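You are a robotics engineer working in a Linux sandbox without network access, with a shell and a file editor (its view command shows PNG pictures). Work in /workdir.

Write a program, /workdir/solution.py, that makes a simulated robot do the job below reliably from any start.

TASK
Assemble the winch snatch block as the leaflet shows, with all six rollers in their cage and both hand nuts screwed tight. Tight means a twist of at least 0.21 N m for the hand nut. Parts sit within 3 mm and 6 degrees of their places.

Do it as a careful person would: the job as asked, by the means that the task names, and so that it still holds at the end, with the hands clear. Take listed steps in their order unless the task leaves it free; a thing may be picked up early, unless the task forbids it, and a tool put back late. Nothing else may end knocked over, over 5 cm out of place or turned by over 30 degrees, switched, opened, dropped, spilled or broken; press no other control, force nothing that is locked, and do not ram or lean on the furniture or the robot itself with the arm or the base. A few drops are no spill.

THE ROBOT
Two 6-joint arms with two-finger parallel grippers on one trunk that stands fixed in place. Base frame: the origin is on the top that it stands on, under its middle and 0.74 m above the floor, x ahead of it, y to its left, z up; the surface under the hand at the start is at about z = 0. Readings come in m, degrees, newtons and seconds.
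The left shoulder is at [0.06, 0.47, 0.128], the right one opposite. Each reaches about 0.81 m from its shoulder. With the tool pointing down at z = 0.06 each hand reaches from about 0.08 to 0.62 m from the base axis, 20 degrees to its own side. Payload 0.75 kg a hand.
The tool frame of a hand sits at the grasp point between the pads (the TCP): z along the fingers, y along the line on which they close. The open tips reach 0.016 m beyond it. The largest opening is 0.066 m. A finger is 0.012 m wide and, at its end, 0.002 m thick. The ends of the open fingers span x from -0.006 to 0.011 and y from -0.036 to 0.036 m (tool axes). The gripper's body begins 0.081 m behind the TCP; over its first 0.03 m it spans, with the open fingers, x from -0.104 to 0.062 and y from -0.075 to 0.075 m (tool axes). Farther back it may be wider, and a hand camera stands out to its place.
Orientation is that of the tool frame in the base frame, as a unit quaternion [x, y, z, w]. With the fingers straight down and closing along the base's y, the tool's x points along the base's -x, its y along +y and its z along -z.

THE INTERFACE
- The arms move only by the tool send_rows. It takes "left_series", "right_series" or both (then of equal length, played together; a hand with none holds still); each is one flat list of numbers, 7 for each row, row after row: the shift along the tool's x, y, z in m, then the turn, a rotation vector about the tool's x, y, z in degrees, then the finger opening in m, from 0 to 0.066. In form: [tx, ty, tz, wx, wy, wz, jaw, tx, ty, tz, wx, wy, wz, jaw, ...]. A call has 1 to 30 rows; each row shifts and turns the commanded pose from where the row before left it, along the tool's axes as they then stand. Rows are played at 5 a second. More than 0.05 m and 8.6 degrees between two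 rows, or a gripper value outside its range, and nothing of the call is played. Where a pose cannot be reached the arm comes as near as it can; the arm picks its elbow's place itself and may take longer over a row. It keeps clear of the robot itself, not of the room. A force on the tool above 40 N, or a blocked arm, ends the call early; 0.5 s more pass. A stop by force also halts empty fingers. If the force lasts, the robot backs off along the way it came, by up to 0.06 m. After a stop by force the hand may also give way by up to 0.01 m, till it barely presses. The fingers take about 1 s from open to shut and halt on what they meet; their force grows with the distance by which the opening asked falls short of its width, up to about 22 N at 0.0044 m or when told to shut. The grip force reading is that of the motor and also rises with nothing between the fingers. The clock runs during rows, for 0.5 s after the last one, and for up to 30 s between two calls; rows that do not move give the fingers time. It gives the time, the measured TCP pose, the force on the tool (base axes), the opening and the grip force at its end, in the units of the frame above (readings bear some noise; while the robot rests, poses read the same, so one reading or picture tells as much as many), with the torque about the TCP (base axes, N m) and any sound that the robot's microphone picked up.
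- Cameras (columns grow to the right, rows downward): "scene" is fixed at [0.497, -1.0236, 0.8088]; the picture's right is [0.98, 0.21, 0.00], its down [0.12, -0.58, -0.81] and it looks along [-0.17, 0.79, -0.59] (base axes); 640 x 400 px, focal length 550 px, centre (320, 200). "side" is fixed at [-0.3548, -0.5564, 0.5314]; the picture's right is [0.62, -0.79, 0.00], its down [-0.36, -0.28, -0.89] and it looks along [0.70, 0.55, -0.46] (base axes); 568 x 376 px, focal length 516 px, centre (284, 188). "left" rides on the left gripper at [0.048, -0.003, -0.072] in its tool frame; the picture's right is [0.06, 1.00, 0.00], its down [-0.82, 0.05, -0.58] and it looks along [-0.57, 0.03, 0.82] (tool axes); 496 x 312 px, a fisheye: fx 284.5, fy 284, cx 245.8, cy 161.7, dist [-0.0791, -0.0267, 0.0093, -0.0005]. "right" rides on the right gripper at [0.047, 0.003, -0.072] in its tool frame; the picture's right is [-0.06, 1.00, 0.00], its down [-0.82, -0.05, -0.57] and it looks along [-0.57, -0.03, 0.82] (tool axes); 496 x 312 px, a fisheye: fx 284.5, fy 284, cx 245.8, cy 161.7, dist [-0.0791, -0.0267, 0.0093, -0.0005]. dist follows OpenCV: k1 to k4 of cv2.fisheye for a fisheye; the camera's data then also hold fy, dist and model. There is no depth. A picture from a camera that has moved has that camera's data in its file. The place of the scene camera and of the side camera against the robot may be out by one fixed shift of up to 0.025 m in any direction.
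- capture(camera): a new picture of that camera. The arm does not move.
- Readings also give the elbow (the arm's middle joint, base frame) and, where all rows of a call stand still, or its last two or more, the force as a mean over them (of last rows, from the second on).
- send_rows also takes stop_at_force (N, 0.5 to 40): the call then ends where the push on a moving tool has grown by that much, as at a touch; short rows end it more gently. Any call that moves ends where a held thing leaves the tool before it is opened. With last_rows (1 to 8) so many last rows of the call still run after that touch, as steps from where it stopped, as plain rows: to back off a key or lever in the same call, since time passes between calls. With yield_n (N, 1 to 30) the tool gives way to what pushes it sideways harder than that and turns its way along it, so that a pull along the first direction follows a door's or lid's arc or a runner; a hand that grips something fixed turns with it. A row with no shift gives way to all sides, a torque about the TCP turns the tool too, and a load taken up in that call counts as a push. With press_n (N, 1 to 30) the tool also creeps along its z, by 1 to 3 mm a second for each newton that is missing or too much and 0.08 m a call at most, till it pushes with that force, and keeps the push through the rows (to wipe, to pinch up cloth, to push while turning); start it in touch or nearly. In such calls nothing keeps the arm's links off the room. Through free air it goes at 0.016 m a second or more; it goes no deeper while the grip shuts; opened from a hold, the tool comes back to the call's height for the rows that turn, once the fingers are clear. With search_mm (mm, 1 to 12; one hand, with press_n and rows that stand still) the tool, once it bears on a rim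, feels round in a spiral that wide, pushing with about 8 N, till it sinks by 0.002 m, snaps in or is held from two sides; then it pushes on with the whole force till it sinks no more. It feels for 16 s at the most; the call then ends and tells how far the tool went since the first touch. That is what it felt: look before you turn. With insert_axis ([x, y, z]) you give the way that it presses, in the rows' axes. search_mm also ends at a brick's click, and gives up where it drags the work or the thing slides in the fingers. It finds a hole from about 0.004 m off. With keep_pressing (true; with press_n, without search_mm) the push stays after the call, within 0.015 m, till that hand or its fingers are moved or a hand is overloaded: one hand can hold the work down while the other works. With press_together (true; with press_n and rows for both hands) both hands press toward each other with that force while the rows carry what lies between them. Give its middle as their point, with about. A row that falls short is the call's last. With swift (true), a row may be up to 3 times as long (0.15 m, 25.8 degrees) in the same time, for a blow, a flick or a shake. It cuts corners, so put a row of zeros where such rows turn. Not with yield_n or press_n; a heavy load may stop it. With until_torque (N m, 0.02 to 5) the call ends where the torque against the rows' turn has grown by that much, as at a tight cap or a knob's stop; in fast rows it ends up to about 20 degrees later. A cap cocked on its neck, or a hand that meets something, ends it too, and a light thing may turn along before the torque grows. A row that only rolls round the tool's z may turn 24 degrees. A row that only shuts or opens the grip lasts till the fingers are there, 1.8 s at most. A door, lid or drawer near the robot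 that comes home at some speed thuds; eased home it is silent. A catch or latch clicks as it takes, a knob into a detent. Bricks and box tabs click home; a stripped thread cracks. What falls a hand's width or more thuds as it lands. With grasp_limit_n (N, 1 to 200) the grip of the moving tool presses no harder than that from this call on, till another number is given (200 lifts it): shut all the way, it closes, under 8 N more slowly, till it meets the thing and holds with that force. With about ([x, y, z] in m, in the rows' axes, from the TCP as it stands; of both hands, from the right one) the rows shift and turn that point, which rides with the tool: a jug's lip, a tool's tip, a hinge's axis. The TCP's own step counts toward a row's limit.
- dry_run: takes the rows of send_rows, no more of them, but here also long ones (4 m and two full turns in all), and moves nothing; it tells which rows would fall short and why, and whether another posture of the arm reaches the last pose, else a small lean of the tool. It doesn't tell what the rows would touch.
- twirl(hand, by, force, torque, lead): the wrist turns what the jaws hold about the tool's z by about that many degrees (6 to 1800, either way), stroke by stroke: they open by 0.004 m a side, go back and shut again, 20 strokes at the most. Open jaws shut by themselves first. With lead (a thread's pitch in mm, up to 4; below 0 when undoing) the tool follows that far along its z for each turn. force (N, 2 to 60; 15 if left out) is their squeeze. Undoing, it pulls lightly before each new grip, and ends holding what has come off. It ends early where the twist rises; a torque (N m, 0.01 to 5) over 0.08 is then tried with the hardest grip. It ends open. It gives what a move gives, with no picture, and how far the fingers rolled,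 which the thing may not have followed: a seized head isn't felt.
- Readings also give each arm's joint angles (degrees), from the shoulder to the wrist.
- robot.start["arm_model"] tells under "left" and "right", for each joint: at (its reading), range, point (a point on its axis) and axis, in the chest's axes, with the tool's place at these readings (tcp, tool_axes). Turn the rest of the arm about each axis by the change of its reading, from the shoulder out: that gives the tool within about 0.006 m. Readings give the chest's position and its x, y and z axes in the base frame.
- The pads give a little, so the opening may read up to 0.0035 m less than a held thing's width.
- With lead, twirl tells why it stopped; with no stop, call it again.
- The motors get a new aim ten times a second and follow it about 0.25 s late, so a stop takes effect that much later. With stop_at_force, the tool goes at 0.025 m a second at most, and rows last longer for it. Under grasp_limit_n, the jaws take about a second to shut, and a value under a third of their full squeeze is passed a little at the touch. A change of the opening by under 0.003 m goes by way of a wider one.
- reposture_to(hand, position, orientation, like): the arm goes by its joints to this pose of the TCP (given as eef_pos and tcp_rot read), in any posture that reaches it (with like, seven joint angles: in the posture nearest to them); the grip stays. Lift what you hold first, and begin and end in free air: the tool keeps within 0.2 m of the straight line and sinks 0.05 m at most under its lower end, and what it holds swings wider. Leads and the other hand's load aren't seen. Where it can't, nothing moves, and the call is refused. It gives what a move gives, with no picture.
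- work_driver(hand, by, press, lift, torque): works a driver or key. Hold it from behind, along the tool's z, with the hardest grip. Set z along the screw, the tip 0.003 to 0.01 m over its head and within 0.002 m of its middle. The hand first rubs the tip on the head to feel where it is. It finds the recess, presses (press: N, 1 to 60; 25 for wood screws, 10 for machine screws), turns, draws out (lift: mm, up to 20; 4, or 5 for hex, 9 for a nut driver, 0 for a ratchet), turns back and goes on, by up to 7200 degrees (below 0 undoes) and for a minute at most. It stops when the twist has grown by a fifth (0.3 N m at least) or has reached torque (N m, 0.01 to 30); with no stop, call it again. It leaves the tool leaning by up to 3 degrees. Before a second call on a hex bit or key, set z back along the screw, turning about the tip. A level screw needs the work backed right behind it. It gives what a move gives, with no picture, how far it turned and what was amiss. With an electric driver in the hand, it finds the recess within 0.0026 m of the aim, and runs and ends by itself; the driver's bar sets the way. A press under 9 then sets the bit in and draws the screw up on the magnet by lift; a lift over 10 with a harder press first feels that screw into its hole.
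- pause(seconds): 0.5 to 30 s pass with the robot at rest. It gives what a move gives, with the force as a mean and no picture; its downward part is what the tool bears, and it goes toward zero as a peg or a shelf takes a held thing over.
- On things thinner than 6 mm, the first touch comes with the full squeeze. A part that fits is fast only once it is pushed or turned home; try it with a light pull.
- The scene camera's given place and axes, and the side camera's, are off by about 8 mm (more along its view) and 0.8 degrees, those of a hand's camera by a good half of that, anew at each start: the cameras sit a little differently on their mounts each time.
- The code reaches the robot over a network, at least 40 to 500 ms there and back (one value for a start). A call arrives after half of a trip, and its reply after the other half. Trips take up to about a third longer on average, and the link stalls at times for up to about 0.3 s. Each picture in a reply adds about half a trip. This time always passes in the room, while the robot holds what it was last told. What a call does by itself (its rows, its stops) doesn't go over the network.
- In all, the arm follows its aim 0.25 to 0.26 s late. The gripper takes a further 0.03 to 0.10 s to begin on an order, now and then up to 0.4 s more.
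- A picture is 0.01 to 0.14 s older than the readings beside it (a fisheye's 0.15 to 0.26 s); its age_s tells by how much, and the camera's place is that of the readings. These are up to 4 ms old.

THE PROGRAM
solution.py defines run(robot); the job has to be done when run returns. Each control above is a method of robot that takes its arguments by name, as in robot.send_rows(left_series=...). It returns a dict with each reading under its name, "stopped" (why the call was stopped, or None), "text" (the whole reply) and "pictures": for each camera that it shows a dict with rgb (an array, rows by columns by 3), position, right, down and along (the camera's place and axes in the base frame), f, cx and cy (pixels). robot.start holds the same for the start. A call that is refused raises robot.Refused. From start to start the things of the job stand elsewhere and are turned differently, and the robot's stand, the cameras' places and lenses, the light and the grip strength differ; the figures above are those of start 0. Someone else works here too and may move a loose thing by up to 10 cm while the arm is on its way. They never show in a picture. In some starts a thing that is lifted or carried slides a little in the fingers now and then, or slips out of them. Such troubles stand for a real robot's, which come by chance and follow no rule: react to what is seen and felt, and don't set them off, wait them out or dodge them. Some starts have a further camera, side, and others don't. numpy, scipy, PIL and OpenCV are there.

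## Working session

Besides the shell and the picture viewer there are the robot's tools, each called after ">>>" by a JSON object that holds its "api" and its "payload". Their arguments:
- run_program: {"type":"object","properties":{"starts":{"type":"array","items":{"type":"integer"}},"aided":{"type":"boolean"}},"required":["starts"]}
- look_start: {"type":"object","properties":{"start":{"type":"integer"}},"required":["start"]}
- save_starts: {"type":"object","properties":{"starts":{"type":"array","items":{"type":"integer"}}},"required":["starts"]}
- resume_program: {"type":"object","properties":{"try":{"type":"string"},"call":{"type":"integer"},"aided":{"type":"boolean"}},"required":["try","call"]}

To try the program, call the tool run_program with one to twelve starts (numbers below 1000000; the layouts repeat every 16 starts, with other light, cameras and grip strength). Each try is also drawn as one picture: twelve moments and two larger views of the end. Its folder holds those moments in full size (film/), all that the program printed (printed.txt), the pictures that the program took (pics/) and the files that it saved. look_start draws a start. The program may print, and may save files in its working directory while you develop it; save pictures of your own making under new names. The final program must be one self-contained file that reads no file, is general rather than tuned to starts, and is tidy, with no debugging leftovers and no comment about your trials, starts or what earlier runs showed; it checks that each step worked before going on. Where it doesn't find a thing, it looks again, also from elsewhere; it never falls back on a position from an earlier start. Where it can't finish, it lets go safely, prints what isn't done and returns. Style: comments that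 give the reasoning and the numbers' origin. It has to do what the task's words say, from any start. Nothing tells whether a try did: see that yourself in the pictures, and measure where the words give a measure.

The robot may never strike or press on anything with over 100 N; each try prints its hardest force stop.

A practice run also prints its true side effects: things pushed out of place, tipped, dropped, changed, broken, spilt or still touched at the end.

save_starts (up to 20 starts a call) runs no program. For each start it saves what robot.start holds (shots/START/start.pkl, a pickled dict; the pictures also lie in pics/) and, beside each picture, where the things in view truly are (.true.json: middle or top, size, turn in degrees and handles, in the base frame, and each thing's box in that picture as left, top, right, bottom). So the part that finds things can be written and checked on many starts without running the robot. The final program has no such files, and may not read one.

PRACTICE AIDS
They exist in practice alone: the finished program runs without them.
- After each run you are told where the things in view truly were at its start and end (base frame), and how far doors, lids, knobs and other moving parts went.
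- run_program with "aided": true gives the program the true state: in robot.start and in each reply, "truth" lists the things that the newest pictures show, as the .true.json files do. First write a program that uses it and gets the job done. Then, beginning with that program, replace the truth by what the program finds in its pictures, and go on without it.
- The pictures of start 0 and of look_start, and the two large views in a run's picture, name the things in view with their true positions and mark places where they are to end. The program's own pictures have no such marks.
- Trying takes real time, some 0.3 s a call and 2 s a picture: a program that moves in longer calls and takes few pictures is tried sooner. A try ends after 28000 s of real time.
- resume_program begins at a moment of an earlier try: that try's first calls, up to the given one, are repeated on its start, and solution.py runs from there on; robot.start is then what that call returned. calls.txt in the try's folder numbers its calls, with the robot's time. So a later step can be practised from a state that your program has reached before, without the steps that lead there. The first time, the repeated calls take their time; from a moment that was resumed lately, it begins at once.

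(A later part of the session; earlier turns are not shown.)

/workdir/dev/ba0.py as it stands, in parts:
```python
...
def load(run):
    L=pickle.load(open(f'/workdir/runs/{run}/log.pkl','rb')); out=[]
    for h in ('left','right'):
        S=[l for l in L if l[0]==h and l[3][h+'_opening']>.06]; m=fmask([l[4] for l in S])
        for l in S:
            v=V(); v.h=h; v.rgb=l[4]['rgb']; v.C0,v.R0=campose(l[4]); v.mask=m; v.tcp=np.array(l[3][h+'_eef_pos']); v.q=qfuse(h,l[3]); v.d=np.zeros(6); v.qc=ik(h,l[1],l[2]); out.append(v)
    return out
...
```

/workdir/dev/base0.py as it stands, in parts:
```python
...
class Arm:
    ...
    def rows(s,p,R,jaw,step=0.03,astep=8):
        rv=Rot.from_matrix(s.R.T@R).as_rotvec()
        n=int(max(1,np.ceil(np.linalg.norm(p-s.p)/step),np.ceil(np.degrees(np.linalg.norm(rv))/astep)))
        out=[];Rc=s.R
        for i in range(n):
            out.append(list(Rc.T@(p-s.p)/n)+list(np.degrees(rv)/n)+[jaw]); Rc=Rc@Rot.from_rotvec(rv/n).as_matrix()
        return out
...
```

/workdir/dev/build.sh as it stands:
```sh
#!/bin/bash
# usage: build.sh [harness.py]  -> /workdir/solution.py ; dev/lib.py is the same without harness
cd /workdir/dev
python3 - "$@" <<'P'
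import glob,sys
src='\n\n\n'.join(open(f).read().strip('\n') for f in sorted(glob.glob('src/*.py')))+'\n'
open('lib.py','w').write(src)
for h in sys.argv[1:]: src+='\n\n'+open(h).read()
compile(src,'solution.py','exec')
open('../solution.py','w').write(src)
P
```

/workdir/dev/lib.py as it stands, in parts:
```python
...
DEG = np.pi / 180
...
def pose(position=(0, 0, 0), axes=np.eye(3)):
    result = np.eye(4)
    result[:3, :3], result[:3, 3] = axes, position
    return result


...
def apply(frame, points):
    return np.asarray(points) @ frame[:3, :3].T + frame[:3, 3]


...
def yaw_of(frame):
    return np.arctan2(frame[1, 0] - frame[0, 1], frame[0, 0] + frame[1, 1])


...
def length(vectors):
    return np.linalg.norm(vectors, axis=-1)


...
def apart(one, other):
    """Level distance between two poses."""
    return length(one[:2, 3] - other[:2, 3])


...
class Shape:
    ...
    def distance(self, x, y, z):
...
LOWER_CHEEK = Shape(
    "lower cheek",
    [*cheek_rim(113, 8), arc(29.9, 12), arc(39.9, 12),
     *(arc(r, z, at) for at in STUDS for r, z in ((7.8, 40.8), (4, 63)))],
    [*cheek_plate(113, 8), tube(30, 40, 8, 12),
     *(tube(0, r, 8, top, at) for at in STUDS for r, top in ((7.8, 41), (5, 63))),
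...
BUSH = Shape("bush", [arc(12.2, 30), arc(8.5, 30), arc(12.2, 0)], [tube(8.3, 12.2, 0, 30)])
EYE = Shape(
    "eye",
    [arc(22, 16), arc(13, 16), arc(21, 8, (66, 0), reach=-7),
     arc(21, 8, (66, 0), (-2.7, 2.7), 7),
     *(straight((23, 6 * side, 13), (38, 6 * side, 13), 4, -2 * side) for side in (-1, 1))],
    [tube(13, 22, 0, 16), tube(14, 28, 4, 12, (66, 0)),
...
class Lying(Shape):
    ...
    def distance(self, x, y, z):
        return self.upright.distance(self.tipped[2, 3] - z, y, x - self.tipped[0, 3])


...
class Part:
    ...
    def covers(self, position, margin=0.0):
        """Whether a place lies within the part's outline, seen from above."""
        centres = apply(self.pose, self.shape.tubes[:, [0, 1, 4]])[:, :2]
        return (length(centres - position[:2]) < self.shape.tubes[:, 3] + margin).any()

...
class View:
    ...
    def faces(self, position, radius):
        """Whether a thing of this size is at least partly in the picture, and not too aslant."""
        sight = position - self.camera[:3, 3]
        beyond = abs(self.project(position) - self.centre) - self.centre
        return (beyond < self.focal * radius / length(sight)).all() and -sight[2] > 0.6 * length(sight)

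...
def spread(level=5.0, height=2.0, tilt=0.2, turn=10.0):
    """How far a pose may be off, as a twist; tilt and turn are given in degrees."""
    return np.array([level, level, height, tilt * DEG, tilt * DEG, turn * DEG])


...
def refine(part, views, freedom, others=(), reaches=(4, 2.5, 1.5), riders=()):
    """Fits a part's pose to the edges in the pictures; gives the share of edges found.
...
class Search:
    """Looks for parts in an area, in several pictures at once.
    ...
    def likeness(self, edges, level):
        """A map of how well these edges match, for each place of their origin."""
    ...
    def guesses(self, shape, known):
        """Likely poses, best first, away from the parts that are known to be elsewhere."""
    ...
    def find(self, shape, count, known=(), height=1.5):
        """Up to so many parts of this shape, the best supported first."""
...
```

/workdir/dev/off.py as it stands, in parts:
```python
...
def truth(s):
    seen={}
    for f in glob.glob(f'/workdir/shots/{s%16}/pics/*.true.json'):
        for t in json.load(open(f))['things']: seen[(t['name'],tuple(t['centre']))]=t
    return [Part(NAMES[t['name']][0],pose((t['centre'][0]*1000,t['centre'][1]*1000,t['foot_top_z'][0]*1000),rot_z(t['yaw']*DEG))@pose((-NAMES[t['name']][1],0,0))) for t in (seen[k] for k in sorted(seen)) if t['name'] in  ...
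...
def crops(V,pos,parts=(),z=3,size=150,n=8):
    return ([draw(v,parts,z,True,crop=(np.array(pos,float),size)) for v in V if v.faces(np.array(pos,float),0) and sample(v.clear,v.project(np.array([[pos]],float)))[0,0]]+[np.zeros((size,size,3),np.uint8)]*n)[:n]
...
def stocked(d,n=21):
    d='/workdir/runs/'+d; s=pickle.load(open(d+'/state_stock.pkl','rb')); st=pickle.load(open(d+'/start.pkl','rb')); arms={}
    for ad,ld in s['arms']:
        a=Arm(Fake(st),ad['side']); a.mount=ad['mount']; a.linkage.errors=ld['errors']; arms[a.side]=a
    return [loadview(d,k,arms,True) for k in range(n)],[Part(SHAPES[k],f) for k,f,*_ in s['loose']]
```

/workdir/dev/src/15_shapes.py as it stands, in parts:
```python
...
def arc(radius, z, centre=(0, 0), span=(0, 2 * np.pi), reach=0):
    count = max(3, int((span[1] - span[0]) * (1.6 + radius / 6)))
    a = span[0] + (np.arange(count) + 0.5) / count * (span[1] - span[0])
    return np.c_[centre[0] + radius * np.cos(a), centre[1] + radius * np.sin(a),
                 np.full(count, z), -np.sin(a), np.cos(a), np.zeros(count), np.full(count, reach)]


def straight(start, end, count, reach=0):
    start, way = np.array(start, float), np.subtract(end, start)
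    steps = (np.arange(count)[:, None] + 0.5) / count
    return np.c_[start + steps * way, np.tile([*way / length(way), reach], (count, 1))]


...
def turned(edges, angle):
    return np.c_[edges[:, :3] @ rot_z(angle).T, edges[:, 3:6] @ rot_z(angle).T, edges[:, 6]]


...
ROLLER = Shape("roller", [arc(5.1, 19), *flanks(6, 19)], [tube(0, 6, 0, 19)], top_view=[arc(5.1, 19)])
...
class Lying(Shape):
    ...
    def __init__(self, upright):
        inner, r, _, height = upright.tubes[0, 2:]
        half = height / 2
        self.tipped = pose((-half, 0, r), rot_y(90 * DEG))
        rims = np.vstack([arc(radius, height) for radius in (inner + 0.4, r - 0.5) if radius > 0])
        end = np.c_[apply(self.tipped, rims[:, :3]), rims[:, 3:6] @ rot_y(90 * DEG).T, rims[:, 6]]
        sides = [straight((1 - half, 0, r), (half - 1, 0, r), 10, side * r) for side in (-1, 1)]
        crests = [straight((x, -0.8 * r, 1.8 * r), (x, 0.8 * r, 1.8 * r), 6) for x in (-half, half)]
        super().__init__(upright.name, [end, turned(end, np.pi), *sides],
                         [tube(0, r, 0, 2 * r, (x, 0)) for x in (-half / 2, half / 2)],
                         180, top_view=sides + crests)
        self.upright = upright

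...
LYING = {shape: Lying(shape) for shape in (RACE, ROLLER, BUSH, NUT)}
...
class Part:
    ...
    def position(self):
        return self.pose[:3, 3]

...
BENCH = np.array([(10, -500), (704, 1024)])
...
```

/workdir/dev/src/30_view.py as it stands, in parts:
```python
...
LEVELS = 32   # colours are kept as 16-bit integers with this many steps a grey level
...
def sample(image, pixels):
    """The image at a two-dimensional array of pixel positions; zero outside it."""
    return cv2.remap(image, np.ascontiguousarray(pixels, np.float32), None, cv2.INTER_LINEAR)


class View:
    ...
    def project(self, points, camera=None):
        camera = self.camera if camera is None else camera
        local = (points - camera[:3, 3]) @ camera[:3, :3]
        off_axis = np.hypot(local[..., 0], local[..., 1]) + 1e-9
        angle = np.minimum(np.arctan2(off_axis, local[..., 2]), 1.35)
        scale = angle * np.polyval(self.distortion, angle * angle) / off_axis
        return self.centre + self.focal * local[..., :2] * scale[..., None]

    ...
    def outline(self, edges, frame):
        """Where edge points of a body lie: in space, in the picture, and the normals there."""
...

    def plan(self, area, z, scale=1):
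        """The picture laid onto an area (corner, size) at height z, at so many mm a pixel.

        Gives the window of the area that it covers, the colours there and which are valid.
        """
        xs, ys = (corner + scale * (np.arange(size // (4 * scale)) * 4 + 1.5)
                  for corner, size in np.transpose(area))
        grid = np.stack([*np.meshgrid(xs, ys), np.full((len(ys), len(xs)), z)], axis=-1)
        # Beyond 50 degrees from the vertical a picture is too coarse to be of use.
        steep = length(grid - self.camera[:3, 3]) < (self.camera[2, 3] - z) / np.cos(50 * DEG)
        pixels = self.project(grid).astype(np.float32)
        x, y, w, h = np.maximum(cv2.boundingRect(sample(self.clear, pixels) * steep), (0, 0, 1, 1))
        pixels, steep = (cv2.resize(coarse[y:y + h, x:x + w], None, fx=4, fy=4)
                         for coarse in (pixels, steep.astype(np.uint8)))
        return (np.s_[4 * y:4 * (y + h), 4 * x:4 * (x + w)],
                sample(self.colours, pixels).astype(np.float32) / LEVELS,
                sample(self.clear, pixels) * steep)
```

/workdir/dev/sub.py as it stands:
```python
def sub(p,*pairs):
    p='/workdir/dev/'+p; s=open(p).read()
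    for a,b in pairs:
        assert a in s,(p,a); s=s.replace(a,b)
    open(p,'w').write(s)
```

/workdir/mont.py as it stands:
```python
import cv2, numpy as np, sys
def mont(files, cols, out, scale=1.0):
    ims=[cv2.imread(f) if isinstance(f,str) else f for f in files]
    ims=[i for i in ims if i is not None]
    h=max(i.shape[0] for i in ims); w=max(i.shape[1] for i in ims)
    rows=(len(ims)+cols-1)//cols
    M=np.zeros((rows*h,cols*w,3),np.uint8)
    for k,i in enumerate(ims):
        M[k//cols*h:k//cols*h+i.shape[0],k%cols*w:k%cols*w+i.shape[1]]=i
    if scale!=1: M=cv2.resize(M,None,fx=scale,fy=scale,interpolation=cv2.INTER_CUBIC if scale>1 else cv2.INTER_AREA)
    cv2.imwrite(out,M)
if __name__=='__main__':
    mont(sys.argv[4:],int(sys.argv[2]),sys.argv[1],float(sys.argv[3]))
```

```bash
cd /workdir; grep -E " slow | rest |total|!!|SETB|TRUTH (held|end)| nut 0" runs/020_start3/log.txt | cut -c1-250 | tail -n +8
```

```text
c887 nut 0.69 [0.0 0.4 45.3][0.1 0.0 -172.8] 1614.37
c898 nut 0.74 [0.1 0.4 44.2][0.1 0.0 -81.5] 1883.69
c907 nut 0.71 [0.1 0.4 43.6][0.1 0.0 117.8] 2044.13
c944 slow [-0.4 -0.4 48.3] q5 -42.11 lag 1.44 F [-2.0 3.0 5.0] T 0.14 open 31.50
c946 slow [-0.4 -0.4 48.2] q5 -38.37 lag 1.69 F [-1.0 2.0 7.0] T 0.14 open 31.50
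c947 slow [-0.4 -0.4 48.2] q5 -36.87 lag 1.20 F [0.0 0.0 6.0] T 0.13 open 31.50
c948 slow [-0.4 -0.4 48.2] q5 -34.24 lag 1.57 F [-2.0 4.0 6.0] T 0.16 open 31.50
c949 slow [-0.4 -0.3 48.2] q5 -33.16 lag 1.49 F [0.0 -1.0 7.0] T 0.14 open 31.50
c950 slow [-0.4 -0.4 48.2] q5 -32.46 lag 1.79 F [-2.0 4.0 4.0] T 0.14 open 31.50
c951 slow [-0.4 -0.4 48.2] q5 -31.28 lag 1.61 F [-2.0 3.0 5.0] T 0.20 open 31.50
c952 slow [-0.5 -0.3 48.1] q5 -30.04 lag 1.37 F [1.0 -1.0 8.0] T 0.17 open 31.50
c953 slow [-0.5 -0.3 48.1] q5 -29.56 lag 1.89 F [-2.0 4.0 5.0] T 0.18 open 31.50
c954 slow [-0.5 -0.3 48.1] q5 -28.49 lag 1.82 F [-1.0 3.0 4.0] T 0.21 open 31.50
c955 slow [-0.4 -0.3 48.1] q5 -27.68 lag 2.01 F [2.0 -2.0 5.0] T 0.23 open 31.50
c956 slow [-0.7 0.2 48.0] q5 -26.17 lag 1.50 F [3.0 -3.0 9.0] T 0.16 open 31.50
c957 slow [-0.7 0.1 48.0] q5 -25.83 lag 2.16 F [2.0 0.0 6.0] T 0.26 open 31.50
c958 slow [-0.7 0.2 47.7] q5 -24.30 lag 1.63 F [4.0 -3.0 10.0] T 0.17 open 31.50
c959 slow [-0.7 0.2 47.7] q5 -23.42 lag 1.75 F [-2.0 3.0 2.0] T 0.25 open 31.50
c960 slow [-0.7 0.1 47.7] q5 -21.56 lag 0.89 F [-3.0 6.0 2.0] T 0.13 open 31.20
c965 slow [-1.5 -0.3 47.3] q5 -7.47 lag 1.80 F [1.0 0.0 4.0] T 0.13 open 29.30
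c966 slow [-1.5 -0.3 47.3] q5 -4.82 lag 2.15 F [-2.0 6.0 2.0] T 0.22 open 29.30
c967 slow [-1.5 -0.3 47.3] q5 -3.56 lag 1.89 F [-4.0 6.0 1.0] T 0.22 open 29.30
c968 slow [-1.5 -0.2 47.3] q5 -2.41 lag 1.74 F [1.0 2.0 5.0] T 0.17 open 29.30
c969 slow [-1.5 -0.2 47.3] q5 -1.58 lag 1.91 F [-2.0 3.0 3.0] T 0.22 open 29.30
c970 slow [-1.5 -0.1 47.2] q5 -0.48 lag 1.81 F [2.0 -1.0 6.0] T 0.21 open 29.00
c971 slow [-1.4 -0.1 47.2] q5 0.44 lag 1.89 F [-2.0 3.0 2.0] T 0.27 open 29.00
c972 slow [-1.4 -0.1 47.2] q5 1.17 lag 2.16 F [-1.0 4.0 2.0] T 0.28 open 29.00
c973 slow [-1.4 -0.1 47.2] q5 2.31 lag 2.02 F [-3.0 6.0 3.0] T 0.33 open 29.00
c974 slow [-1.4 -0.1 47.2] q5 3.25 lag 2.07 F [-3.0 6.0 1.0] T 0.31 open 29.00
c975 slow [-1.4 -0.1 47.1] q5 4.19 lag 2.14 F [-3.0 6.0 1.0] T 0.33 open 29.00
c976 slow [-1.4 -0.1 47.1] q5 5.02 lag 2.31 F [-3.0 6.0 2.0] T 0.34 open 29.00
c977 slow [-1.3 0.0 47.1] q5 5.96 lag 2.37 F [-2.0 6.0 1.0] T 0.42 open 29.00
c978 slow [-1.3 -0.0 47.1] q5 6.94 lag 2.39 F [-2.0 6.0 3.0] T 0.36 open 29.00
c979 slow [-1.3 -0.0 47.1] q5 7.93 lag 2.39 F [-3.0 6.0 2.0] T 0.39 open 29.30
c980 slow [-1.3 -0.0 47.1] q5 8.61 lag 2.72 F [-4.0 5.0 2.0] T 0.42 open 29.30
c981 slow [-1.4 0.0 47.1] q5 9.71 lag 2.62 F [-3.0 6.0 2.0] T 0.45 open 29.30
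c982 slow [-1.3 -0.0 47.1] q5 10.80 lag 2.53 F [-3.0 6.0 2.0] T 0.41 open 29.30
c983 slow [-1.2 0.1 46.9] q5 12.09 lag 2.23 F [-1.0 0.0 5.0] T 0.44 open 29.30
c984 slow [-1.2 0.1 46.9] q5 12.51 lag 2.82 F [-3.0 5.0 1.0] T 0.45 open 29.30
c985 slow [-1.2 0.0 46.9] q5 13.49 lag 2.84 F [-3.0 6.0 2.0] T 0.45 open 29.30
c986 slow [-1.3 -0.1 46.9] q5 14.57 lag 2.75 F [-4.0 5.0 2.0] T 0.50 open 29.30
c987 slow [-1.4 -0.0 46.9] q5 15.48 lag 2.85 F [-3.0 5.0 4.0] T 0.49 open 29.30
c988 slow [-1.4 -0.0 46.8] q5 16.94 lag 2.39 F [-0.0 1.0 4.0] T 0.41 open 29.50
c989 slow [-1.4 0.0 46.7] q5 18.09 lag 2.24 F [0.0 1.0 4.0] T 0.36 open 29.50
c990 slow [-1.5 -0.0 46.7] q5 18.52 lag 2.81 F [1.0 -2.0 8.0] T 0.43 open 29.70
c991 slow [-1.6 -0.0 46.6] q5 19.95 lag 2.38 F [-0.0 2.0 6.0] T 0.41 open 29.70
c992 slow [-1.5 -0.0 46.6] q5 20.88 lag 2.45 F [-0.0 2.0 4.0] T 0.37 open 30.00
c993 slow [-1.7 -0.0 46.5] q5 21.85 lag 2.48 F [-1.0 4.0 4.0] T 0.36 open 30.00
c994 slow [-2.1 -0.0 46.5] q5 23.31 lag 2.02 F [-2.0 3.0 4.0] T 0.37 open 30.00
c995 slow [-2.1 -0.0 46.3] q5 24.21 lag 2.12 F [4.0 -4.0 11.0] T 0.39 open 30.20
c996 slow [-2.3 -0.1 46.4] q5 25.09 lag 2.24 F [-4.0 6.0 1.0] T 0.35 open 30.20
c997 slow [-2.5 -0.1 46.3] q5 25.90 lag 2.43 F [2.0 -2.0 9.0] T 0.47 open 30.50
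c998 slow [-2.7 -0.0 46.3] q5 26.71 lag 2.61 F [1.0 0.0 8.0] T 0.49 open 30.50
c999 slow [-2.6 0.3 46.2] q5 27.88 lag 2.45 F [3.0 -1.0 9.0] T 0.44 open 30.50
c1000 slow [-2.9 0.2 46.2] q5 29.16 lag 2.17 F [-3.0 5.0 4.0] T 0.37 open 30.50
c1001 slow [-3.0 0.2 46.2] q5 29.74 lag 2.58 F [2.0 -2.0 9.0] T 0.45 open 30.50
c1002 slow [-3.1 0.1 46.1] q5 30.72 lag 2.61 F [2.0 -0.0 9.0] T 0.48 open 30.50
c1003 slow [-3.2 0.2 46.1] q5 31.53 lag 2.80 F [1.0 1.0 9.0] T 0.44 open 30.70
   TRUTH held [('lower', [0.335, 0.09, 0.031], -91.0), ('hand ', [0.336, 0.129, 0.052], 44.0)]
c1008 nut 0.69 [0.1 0.4 42.9][0.1 0.0 -66.9] 2225.27
c1013 slow [-0.1 0.5 48.8] q5 -141.79 lag 1.87 F [2.0 -4.0 7.0] T 0.20 open 31.50
c1014 slow [-0.1 0.5 48.7] q5 -140.97 lag 2.05 F [2.0 -2.0 6.0] T 0.24 open 31.50
c1015 slow [-0.2 0.5 48.7] q5 -139.48 lag 1.56 F [2.0 -3.0 7.0] T 0.12 open 31.50
c1016 slow [-0.4 0.5 48.7] q5 -136.40 lag 1.48 F [-3.0 3.0 4.0] T 0.14 open 31.20
c1017 slow [-0.4 0.5 48.6] q5 -135.42 lag 1.50 F [1.0 -2.0 6.0] T 0.18 open 31.00
c1018 slow [-0.4 0.5 48.5] q5 -134.61 lag 1.70 F [2.0 -1.0 6.0] T 0.18 open 31.00
c1019 slow [-0.5 0.5 48.5] q5 -133.42 lag 1.50 F [0.0 -2.0 6.0] T 0.14 open 31.00
c1024 slow [-0.2 0.6 48.0] q5 -120.91 lag 1.99 F [0.0 -3.0 8.0] T 0.28 open 29.00
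c1025 slow [-0.2 0.6 47.9] q5 -120.07 lag 2.15 F [-0.0 -2.0 7.0] T 0.33 open 29.00
c1026 slow [-0.1 0.6 48.0] q5 -119.23 lag 2.31 F [2.0 -6.0 9.0] T 0.36 open 29.00
c1027 slow [-0.1 0.7 47.9] q5 -118.67 lag 2.75 F [-1.0 -2.0 5.0] T 0.43 open 29.00
c1028 slow [-0.2 0.7 47.8] q5 -117.56 lag 2.64 F [2.0 -5.0 6.0] T 0.46 open 29.30
c1029 slow [-0.2 0.7 47.8] q5 -116.88 lag 2.96 F [1.0 -5.0 9.0] T 0.49 open 29.30
c1030 slow [-0.2 0.8 47.7] q5 -115.67 lag 2.76 F [-0.0 -2.0 4.0] T 0.46 open 29.30
c1031 slow [-0.2 0.8 47.7] q5 -114.41 lag 2.49 F [2.0 -5.0 6.0] T 0.45 open 29.50
c1032 slow [-0.0 0.4 48.0] q5 -113.31 lag 2.39 F [-2.0 0.0 3.0] T 0.47 open 29.50
c1033 slow [-0.0 0.5 47.9] q5 -112.86 lag 2.94 F [-1.0 -2.0 4.0] T 0.48 open 29.50
c1034 slow [-0.0 0.4 47.9] q5 -111.17 lag 2.25 F [-2.0 1.0 2.0] T 0.41 open 29.70
c1035 slow [0.1 0.4 47.9] q5 -110.51 lag 2.59 F [0.0 -1.0 2.0] T 0.43 open 30.00
c1036 slow [0.1 0.4 47.8] q5 -109.81 lag 2.89 F [-0.0 -2.0 4.0] T 0.47 open 30.00
c1037 slow [0.3 0.2 47.9] q5 -108.05 lag 2.13 F [-2.0 0.0 4.0] T 0.40 open 30.00
c1038 slow [0.3 0.2 47.8] q5 -107.34 lag 2.42 F [-1.0 -0.0 1.0] T 0.42 open 30.20
c1039 slow [0.4 0.2 47.7] q5 -106.88 lag 2.96 F [-1.0 -1.0 3.0] T 0.41 open 30.20
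c1040 slow [0.4 0.1 47.4] q5 -105.65 lag 2.73 F [-0.0 -2.0 5.0] T 0.46 open 30.50
c1041 slow [0.7 -0.1 47.4] q5 -104.22 lag 2.30 F [-2.0 2.0 2.0] T 0.34 open 30.50
c1042 slow [0.7 -0.3 47.5] q5 -103.32 lag 2.40 F [-2.0 -1.0 3.0] T 0.44 open 30.50
c1043 slow [1.0 -0.5 47.5] q5 -102.37 lag 2.45 F [-2.0 0.0 0.0] T 0.42 open 30.50
c1044 slow [1.1 -0.3 47.6] q5 -101.48 lag 2.56 F [-2.0 0.0 4.0] T 0.42 open 30.50
c1045 slow [1.3 -0.6 47.7] q5 -100.50 lag 2.58 F [-3.0 -0.0 4.0] T 0.39 open 30.70
c1046 slow [1.4 -0.7 47.7] q5 -99.54 lag 2.62 F [-2.0 -3.0 6.0] T 0.36 open 30.70
c1047 slow [1.8 -1.2 47.6] q5 -98.32 lag 2.40 F [-2.0 -2.0 6.0] T 0.35 open 30.70
c1048 slow [2.0 -1.5 47.6] q5 -97.12 lag 2.20 F [-2.0 -2.0 6.0] T 0.35 open 30.70
c1050 slow [2.1 -2.6 47.6] q5 -92.95 lag 2.03 F [-6.0 1.0 3.0] T 0.20 open 30.20
c1051 slow [2.2 -3.1 47.5] q5 -91.46 lag 1.54 F [-2.0 -3.0 8.0] T 0.14 open 30.00
c1052 slow [2.1 -3.4 47.4] q5 -90.53 lag 1.61 F [-7.0 3.0 2.0] T 0.14 open 29.70
c1055 slow [2.6 -5.4 47.2] q5 -83.62 lag 1.70 F [-6.0 -1.0 9.0] T 0.19 open 28.80
c1056 slow [2.6 -5.7 47.2] q5 -82.41 lag 1.49 F [-5.0 -0.0 8.0] T 0.17 open 28.50
c1057 slow [2.6 -5.8 47.2] q5 -82.05 lag 2.14 F [-8.0 4.0 4.0] T 0.28 open 28.50
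c1058 slow [2.3 -6.2 47.3] q5 -81.16 lag 2.24 F [-9.0 2.0 3.0] T 0.29 open 28.50
c1059 slow [2.2 -6.5 47.3] q5 -80.22 lag 2.30 F [-7.0 3.0 4.0] T 0.32 open 28.50
c1060 slow [2.4 -6.7 47.3] q5 -79.30 lag 2.38 F [-7.0 2.0 4.0] T 0.28 open 28.50
c1061 slow [2.6 -7.0 47.1] q5 -77.89 lag 1.97 F [-7.0 0.0 7.0] T 0.24 open 28.50
c1062 slow [2.6 -6.9 47.1] q5 -77.48 lag 2.56 F [-4.0 -3.0 9.0] T 0.40 open 28.50
c1063 slow [2.7 -7.4 47.1] q5 -75.96 lag 2.04 F [-10.0 3.0 4.0] T 0.33 open 28.50
c1064 slow [2.7 -7.3 47.1] q5 -75.69 lag 2.77 F [-4.0 -3.0 9.0] T 0.43 open 28.50
c1065 slow [2.5 -7.7 47.2] q5 -74.60 lag 2.68 F [-5.0 -2.0 11.0] T 0.43 open 28.50
c1066 slow [2.5 -8.3 47.1] q5 -72.47 lag 1.55 F [-6.0 -1.0 12.0] T 0.16 open 28.00
c1067 slow [2.4 -8.2 47.1] q5 -72.44 lag 2.53 F [-6.0 -3.0 10.0] T 0.31 open 28.00
c1068 slow [2.5 -8.2 47.1] q5 -71.85 lag 2.93 F [-5.0 -5.0 12.0] T 0.50 open 28.00
c1069 slow [2.4 -8.3 47.1] q5 -71.53 lag 3.61 F [-8.0 -0.0 8.0] T 0.65 open 27.80
   TRUTH held [('lower', [0.335, 0.09, 0.031], -92.0), ('hand ', [0.336, 0.129, 0.052], 39.0)]
c1072 total 2297.41
   TRUTH end [('lower', [0.335, 0.09, 0.031], -92.0), ('hand ', [0.336, 0.129, 0.052], 39.0)]
c1104 SHORT hand nut 0 52.82
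c1110 nut 0.66 [94.9 0.1 52.0][0.0 -0.1 -1.0] 0
c1121 nut 0.71 [94.9 0.1 51.1][0.0 -0.1 89.7] 269.42
c1130 nut 0.71 [94.9 0.1 50.1][0.0 -0.1 -179.0] 538.43
c1140 nut 0.72 [95.0 0.1 49.0][0.0 -0.1 -87.1] 807.86
c1150 nut 0.68 [95.0 0.1 47.8][0.0 -0.1 5.7] 1076.97
c1159 nut 0.69 [95.0 0.1 46.8][0.0 -0.1 96.8] 1345.80
c1168 nut 0.74 [95.0 0.1 45.8][0.0 -0.1 -171.5] 1614.99
c1178 nut 0.71 [95.0 0.1 44.6][0.0 -0.1 -80.4] 1884.49
c1187 nut 0.56 [95.1 0.2 43.3][0.0 -0.1 17.6] 2148.10
c1192 slow [0.5 -0.6 46.9] q5 -100.14 lag 1.22 F [1.0 -2.0 5.0] T 0.09 open 29.30
c1193 !! send_rows stopped in row 10 (left hand): the torque grew by the amount asked; the commanded pose is now the measured one | clock: 1690.3 / left joints allow a turn about the tool's z of: [260.0, -80.0] / stopped in row 10 (left hand): the to
c1193 slow [0.3 -0.0 46.8] q5 -88.15 lag 0.00 F [0.0 -0.0 0.0] T -0.03 open 29.00
c1194 rest [0.3 -0.0 46.8] q5 -88.15 lag 0.00 F [-0.0 -0.0 -0.0] T -0.01 open 29.00
   TRUTH held [('lower', [0.335, 0.09, 0.031], -92.0), ('hand ', [0.334, 0.034, 0.052], -173.0), ('hand ', [0.336, 0.129, 0.052], 39.0)]
c1197 total 2203.49
   TRUTH end [('lower', [0.335, 0.09, 0.031], -92.0), ('hand ', [0.334, 0.034, 0.052], -173.0), ('hand ', [0.336, 0.129, 0.052], 39.0)]
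```

```bash
cd /workdir
cat > /tmp/a.py <<'E'
from sub import sub
sub('src/15_shapes.py',("""        crests = [straight((x, -0.8 * r, 1.8 * r), (x, 0.8 * r, 1.8 * r), 6) for x in (-half, half)]
""","""        # Its outline is faint, but it glints lengthwise; unlike a tray's rim, only up to its ends.
        glints = [straight((-half, y, 1.4 * r), (half, y, 1.4 * r), 10) for y in np.linspace(-r, r, 6)]
        beyond = [straight((side * x, -r, 1.4 * r), (side * x, r, 1.4 * r), 6)
                  for x in half + np.arange(0, 10, 2) for side in (-1, 1)]
"""),("top_view=sides + crests","top_view=glints + beyond"))
E
./py /tmp/a.py; dev/build.sh; cat > /tmp/a.py <<'E'
from off import *
for d in ('016_start14','016_start0','016_start1','016_start2','016_start3','016_start12'):
    V,P=stocked(d); S=Search(V); sh=LYING[ROLLER]
    G=list(itertools.islice(S.guesses(sh,P),6))
    M=np.array([np.max([S.likeness(e,l) for e in sh.patterns],0) for l in sh.levels]).max(0); o=''
    for g in G:
        p=Part(sh,g); vs=[v for v in V if v.faces(g[:3,3],sh.radius)]
        if vs: refine(p,vs,spread(3,2),P)
        x,y=(g[:2,3]-BENCH[0]).astype(int); o+=f' {g[:3,3].astype(int)} {M[y,x]:.2f}/{p.evidence:.2f}'
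    print(d[4:],o); print('    upright',sorted(round(float(e),2) for n,f,s,e in pickle.load(open('/workdir/runs/'+d+'/state_stock.pkl','rb'))['loose'] if n=='roller'),'false',[round(float(p.evidence),2) for p in S.find(ROLLER,3,P)])
E
./py /tmp/a.py
```

```text
start14  [ 450 -261    4] 0.33/0.17 [ 498 -237    4] 0.26/0.08 [ 497 -311    4] 0.26/0.18 [465 -59   4] 0.26/0.30 [ 499 -227    4] 0.25/0.18 [ 498 -211    4] 0.25/0.16
    upright [0.42, 0.47, 0.48, 0.48, 0.54] false [0.32, 0.3, 0.26]
start0  [ 289 -346    0] 0.27/0.16 [ 133 -173    4] 0.26/0.21 [244 446   0] 0.26/0.14 [ 282 -345    0] 0.25/0.13 [ 301 -319    0] 0.24/0.20 [ 296 -347    4] 0.24/0.17
    upright [0.49, 0.5, 0.56, 0.58, 0.58, 0.59] false [0.26, 0.23, 0.2]
start1  [ 459 -195    4] 0.38/0.23 [ 445 -196    0] 0.31/0.18 [ 634 -252    4] 0.30/0.21 [ 449 -188    4] 0.29/0.09 [ 441 -202    4] 0.28/0.18 [ 492 -206    4] 0.27/0.06
    upright [0.46, 0.46, 0.49, 0.5, 0.57, 0.57] false [0.36, 0.35, 0.32]
start2  [ 492 -212    4] 0.32/0.10 [ 483 -201    4] 0.30/0.13 [499 444   4] 0.28/0.20 [ 497 -207    4] 0.26/0.08 [ 502 -318    4] 0.26/0.23 [519 238   0] 0.24/0.12
    upright [0.37, 0.39, 0.45, 0.5, 0.52, 0.55] false [0.34, 0.32, 0.23]
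start3  [452 -99   0] 0.31/0.20 [ 621 -339    0] 0.29/0.15 [ 445 -101    4] 0.28/0.13 [389 463   4] 0.27/0.07 [ 475 -200    4] 0.26/0.14 [396 465   4] 0.26/0.06
    upright [0.4, 0.42, 0.49, 0.51, 0.51, 0.51] false [0.31, 0.3, 0.28]
start12  [396 456   4] 0.26/0.09 [247 -90   4] 0.24/0.21 [389 454   4] 0.24/0.07 [ 530 -288    0] 0.24/0.09 [403 459   0] 0.23/0.11 [443 250   0] 0.23/0.09
    upright [0.41, 0.43, 0.49, 0.5, 0.5, 0.51] false [0.33, 0.31, 0.31]
```

```bash
cd /workdir; cat > /tmp/a.py <<'E'
from sub import sub
sub('src/15_shapes.py',("""        # Its outline is faint, but it glints lengthwise; unlike a tray's rim, only up to its ends.
        glints = [straight((-half, y, 1.4 * r), (half, y, 1.4 * r), 10) for y in np.linspace(-r, r, 6)]
        beyond = [straight((side * x, -r, 1.4 * r), (side * x, r, 1.4 * r), 6)
                  for x in half + np.arange(0, 10, 2) for side in (-1, 1)]
""","""        # From above it shows glints along its length, which stop at its ends.
        glints = [straight((-half, y, 1.4 * r), (half, y, 1.4 * r), 6) for y in np.linspace(-r, r, 6)]
        crests = [straight((x, -r, 1.4 * r), (x, r, 1.4 * r), 12) for x in (-half, half)]
"""),("top_view=glints + beyond","top_view=glints + crests"))
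sub('src/30_view.py',("    def plan(self, area",'''    def novelty(self, part):
        """How far the colours within a part's outline lie from all those round about it."""
        pixels = self.outline(part.shape.edges, part.pose)[1]
        middle, radius = cv2.minEnclosingCircle(np.float32(pixels))
        ring = np.vstack([turned(arc(radius * scale + 2, 0), a)[:, :2]
                          for scale in (1.1, 1.4) for a in (0, 1)])
        inside = sample(self.colours, middle + np.multiply.outer((0.3, 0.7), pixels - middle))
        outside = sample(self.colours, [middle + ring]) / LEVELS
        return length(inside.reshape(-1, 1, 3) / LEVELS - outside).min(axis=1).mean()

    def plan(self, area'''))
E
./py /tmp/a.py; dev/build.sh; cat > /tmp/a.py <<'E'
from off import *
for d in ('016_start14','016_start0','016_start1','016_start2','016_start3','016_start12'):
    V,P=stocked(d); S=Search(V); sh=LYING[ROLLER]
    def f(p):
        vs=[v for v in V if v.faces(p.position,0) and sample(v.clear,v.project(p.position[None,None]))[0,0]]
        return f' {p.position[:2].astype(int)}{p.evidence:.2f}/{np.median([v.novelty(p) for v in vs] or 0):.0f}'
    print(d[4:],'grain',round(float(V[0].grain),1),*map(f,S.find(sh,5,P))); print('    up',*map(f,S.find(ROLLER,9,[p for p in P if p.shape is not ROLLER])))
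    print('    other',*[p.shape.name[:4]+f(p).split('/')[1] for p in P if p.shape is not ROLLER])
E
./py /tmp/a.py
```

```text
start14 grain 2.3  [465 -58]0.30/73  [616 300]0.28/5  [ 249 -315]0.23/4  [ 233 -303]0.23/13  [241 272]0.22/12
    up  [  97 -138]0.53/54  [ 311 -399]0.47/64  [217  -1]0.47/55  [187 -92]0.47/61  [ 443 -154]0.42/35  [ 269 -182]0.32/29  [ 269 -254]0.30/45  [ 270 -219]0.26/37  [604 340]0.21/4
    other lowe72 uppe146 shea14 wash109 wash70 eye148 cage29 inne58 hand69 hand56 bush124
start0 grain 2.6  [495 -98]0.24/9  [ 119 -152]0.24/29  [ 244 -324]0.23/5  [ 136 -173]0.21/8  [ 227 -316]0.19/13
    up  [322 -70]0.59/71  [ 456 -133]0.58/55  [ 320 -315]0.58/57  [ 296 -368]0.56/64  [222 -72]0.50/49  [ 194 -275]0.50/40  [ 269 -194]0.26/11  [ 269 -158]0.23/11  [ 271 -232]0.20/20
    other lowe35 uppe115 shea7 wash106 wash98 eye57 cage38 inne43 hand96 hand106 bush122
start1 grain 1.6  [508 -91]0.25/8  [ 459 -196]0.23/21  [ 632 -250]0.20/8  [226 254]0.19/7  [501 250]0.18/8
    up  [302 -54]0.57/88  [455   1]0.56/46  [ 494 -121]0.50/44  [ 406 -242]0.48/53  [ 181 -277]0.46/45  [ 190 -367]0.46/47  [ 271 -147]0.37/25  [ 272 -256]0.36/26  [ 272 -220]0.35/25
    other lowe81 uppe113 shea6 wash87 wash102 eye122 cage28 inne34 hand89 hand58
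start2 grain 2.7  [ 231 -171]0.29/11  [ 236 -308]0.23/10  [ 503 -317]0.22/6  [ 114 -373]0.20/8  [ 252 -319]0.20/4
    up  [ 327 -380]0.55/83  [ 198 -131]0.52/49  [ 576 -236]0.48/37  [182  53]0.45/31  [ 487 -301]0.39/37  [ 230 -157]0.38/33  [ 272 -259]0.34/39  [ 272 -224]0.32/33  [ 271 -151]0.25/22
    other lowe74 uppe83 shea8 wash81 wash89 eye140 cage30 inne76 hand120 hand83 bush86
start3 grain 1.8  [ 616 -344]0.23/2  [491 468]0.21/8  [509 -99]0.20/8  [451 -98]0.20/15  [ 236 -102]0.19/12
    up  [ 333 -289]0.51/52  [224 -17]0.51/64  [193 -96]0.51/59  [ 328 -318]0.48/60  [ 466 -313]0.42/41  [443 105]0.40/28  [ 273 -190]0.31/35  [ 274 -227]0.30/36  [ 275 -262]0.28/34
    other lowe60 uppe122 shea14 wash80 wash81 eye130 cage35 inne47 hand121 hand36 bush80
start12 grain 1.6  [499 461]0.26/5  [231 454]0.24/5  [ 168 -491]0.23/8  [ 553 -248]0.22/11  [242 466]0.21/5
    up  [499 -26]0.51/36  [498 131]0.50/19  [ 174 -293]0.50/58  [ 480 -359]0.49/46  [ 462 -310]0.42/14  [267 -95]0.40/26  [ 270 -258]0.33/34  [ 269 -223]0.31/33  [ 269 -187]0.31/26
    other lowe80 uppe112 shea5 wash83 wash85 eye102 cage40 inne86 hand72 hand78 bush193
```

```bash
cd /workdir; grep "found.*bush" runs/016_start1/log.txt | head -4; cat > /tmp/a.py <<'E'
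from off import *
V,P=stocked('016_start1'); t=[p for p in truth(1) if p.shape is BUSH][0]; print(t.position)
vs=[v for v in V if v.faces(t.position,12)]; refine(t,vs,spread(3,2),P,(6,4,2.5,1.5)); print(t.position,t.support,t.evidence,len(vs),[(p.shape.name,p.position.round(),p.covers(t.position,4)) for p in P if apart(p.pose,t.pose)<100])
S=Search(V); M=np.array([S.likeness(BUSH.patterns[0],l) for l in BUSH.levels]).max(0); x,y=(t.position[:2]-BENCH[0]).astype(int); print(M[y-3:y+4,x-3:x+4].max())
for g in itertools.islice(S.guesses(BUSH,[p for p in P if p.shape is not ROLLER]),8): x,y=(g[:2,3]-BENCH[0]).astype(int); print(g[:3,3],M[y,x].round(2),end='; ')
mont(crops(V,t.position+(0,0,15),[t],3,260,6),6,'/workdir/v/a.png')
E
./py /tmp/a.py
```

```text
c44 found bush s0.46 [631.1 -251.8 -6.2][-0.0 -0.0 0.0] 0.29 False
c44 found lying bush s0.35 [631.0 -251.5 -5.6][-0.0 0.0 178.0] 0.21 True
c44 found bush s0.46 [633.2 -252.2 -1.5][-0.0 -0.0 -0.0] 0.29 False
c44 found lying bush s0.33 [629.6 -251.5 3.2][-0.0 0.0 177.2] 0.20 True
[ 628. -258.    0.]
[ 631.2  -252.12   -0.07] 0.4375862885688126 0.27415044585034043 6 [('inner race', array([ 626., -182.,    0.]), np.False_)]
0.57790816
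[ 630. -252.    0.] 0.58; [ 623. -251.    4.] 0.45; [ 268. -150.    4.] 0.23; [ 637. -253.    0.] 0.22; [ 404. -246.    0.] 0.21; [ 270. -298.    4.] 0.2; [ 268. -187.    4.] 0.2; [ 605. -251.    0.] 0.2; 
```

View /workdir/v/a.png

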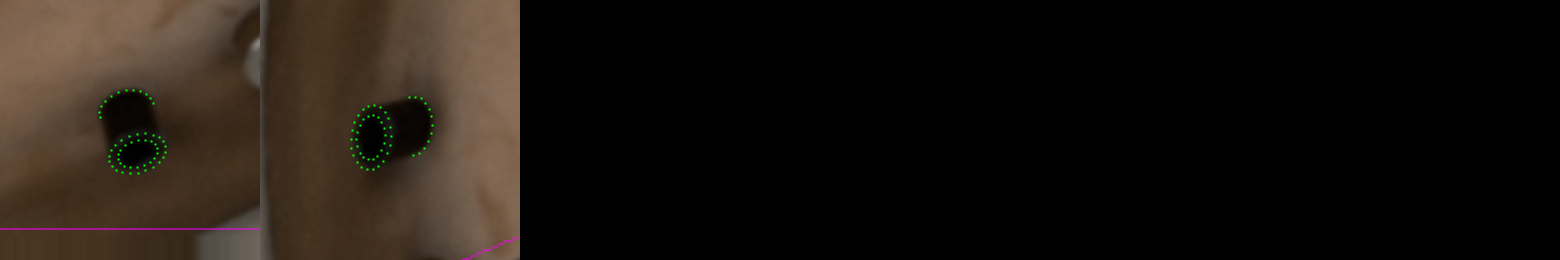

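```bash
cd /workdir; cat > /tmp/a.py <<'E'
from off import *
for s in range(16):
    T=truth(s); c=[p for p in T if p.shape is LOWER_CHEEK][0]; eye=Part(EYE,c.pose@pose((95,0,0)))
    def gap(a,p): return min(a.distance(np.r_[apply(p.pose,(x,y,0))[:2],a.position[2]+5])-r for x,y,_,r,*_ in p.shape.tubes)
    o=min(((gap(eye,p),p.shape.name) for p in T if p is not c)); o2=min(((gap(a,p),a.shape.name,p.shape.name) for p in T for a in T if p is not a and p.shape.radius<20))
    print(s,c.position[:2].round(),round(yaw_of(c.pose)/DEG),'eye gap',round(float(o[0])),o[1],'| closest',round(float(o2[0])),o2[1:],'rL',[int(length(apply(c.pose,(x,0,0))[:2]-(60,470))) for x in(0,95)],'rR',[int(length(apply(c.pose,(x,0,0))[:2]-(60,-470))) for x in(0,95)])
E
./py /tmp/a.py
```

```text
0 [231. 102.] -149 eye gap 110 roller | closest 38 ('washer', 'roller') rL [405, 426] rR [597, 530]
1 [204. 101.] 14 eye gap 28 cage | closest 21 ('eye', 'roller') rL [396, 419] rR [588, 638]
2 [308. 121.] -100 eye gap 54 washer | closest 28 ('roller', 'roller') rL [427, 498] rR [641, 548]
3 [336. 129.] -91 eye gap 45 washer | closest 18 ('roller', 'roller') rL [438, 514] rR [659, 573]
4 [320. 134.] -90 eye gap -21 eye | closest 25 ('lower cheek', 'bush') rL [424, 503] rR [657, 571]
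5 [290. 117.] -165 eye gap 94 roller | closest 27 ('washer', 'roller') rL [421, 401] rR [630, 579]
6 [204.  25.] 7 eye gap 12 hand nut | closest 31 ('washer', 'inner race') rL [467, 494] rR [515, 560]
7 [231.  98.] 172 eye gap 104 cage | closest 22 ('washer', 'bush') rL [409, 367] rR [592, 585]
8 [235. 105.] -1 eye gap 50 bush | closest 38 ('inner race', 'roller') rL [405, 455] rR [600, 633]
9 [265.  55.] 57 eye gap 99 roller | closest 24 ('washer', 'roller') rL [462, 421] rR [563, 657]
10 [254. 120.] -107 eye gap 35 roller | closest 33 ('roller', 'roller') rL [400, 471] rR [621, 526]
11 [383.  61.] 90 eye gap 36 upper cheek | closest 38 ('lower cheek', 'roller') rL [521, 450] rR [621, 704]
12 [401.  90.] -100 eye gap 20 washer | closest 27 ('washer', 'hand nut') rL [510, 573] rR [655, 568]
13 [318.  99.] 2 eye gap 65 roller | closest 27 ('eye', 'bush') rL [452, 509] rR [624, 672]
14 [357. 127.] 176 eye gap 112 roller | closest 24 ('washer', 'inner race') rL [453, 392] rR [667, 636]
15 [319. 148.] -89 eye gap 21 bush | closest 21 ('washer', 'roller') rL [413, 491] rR [670, 584]
```

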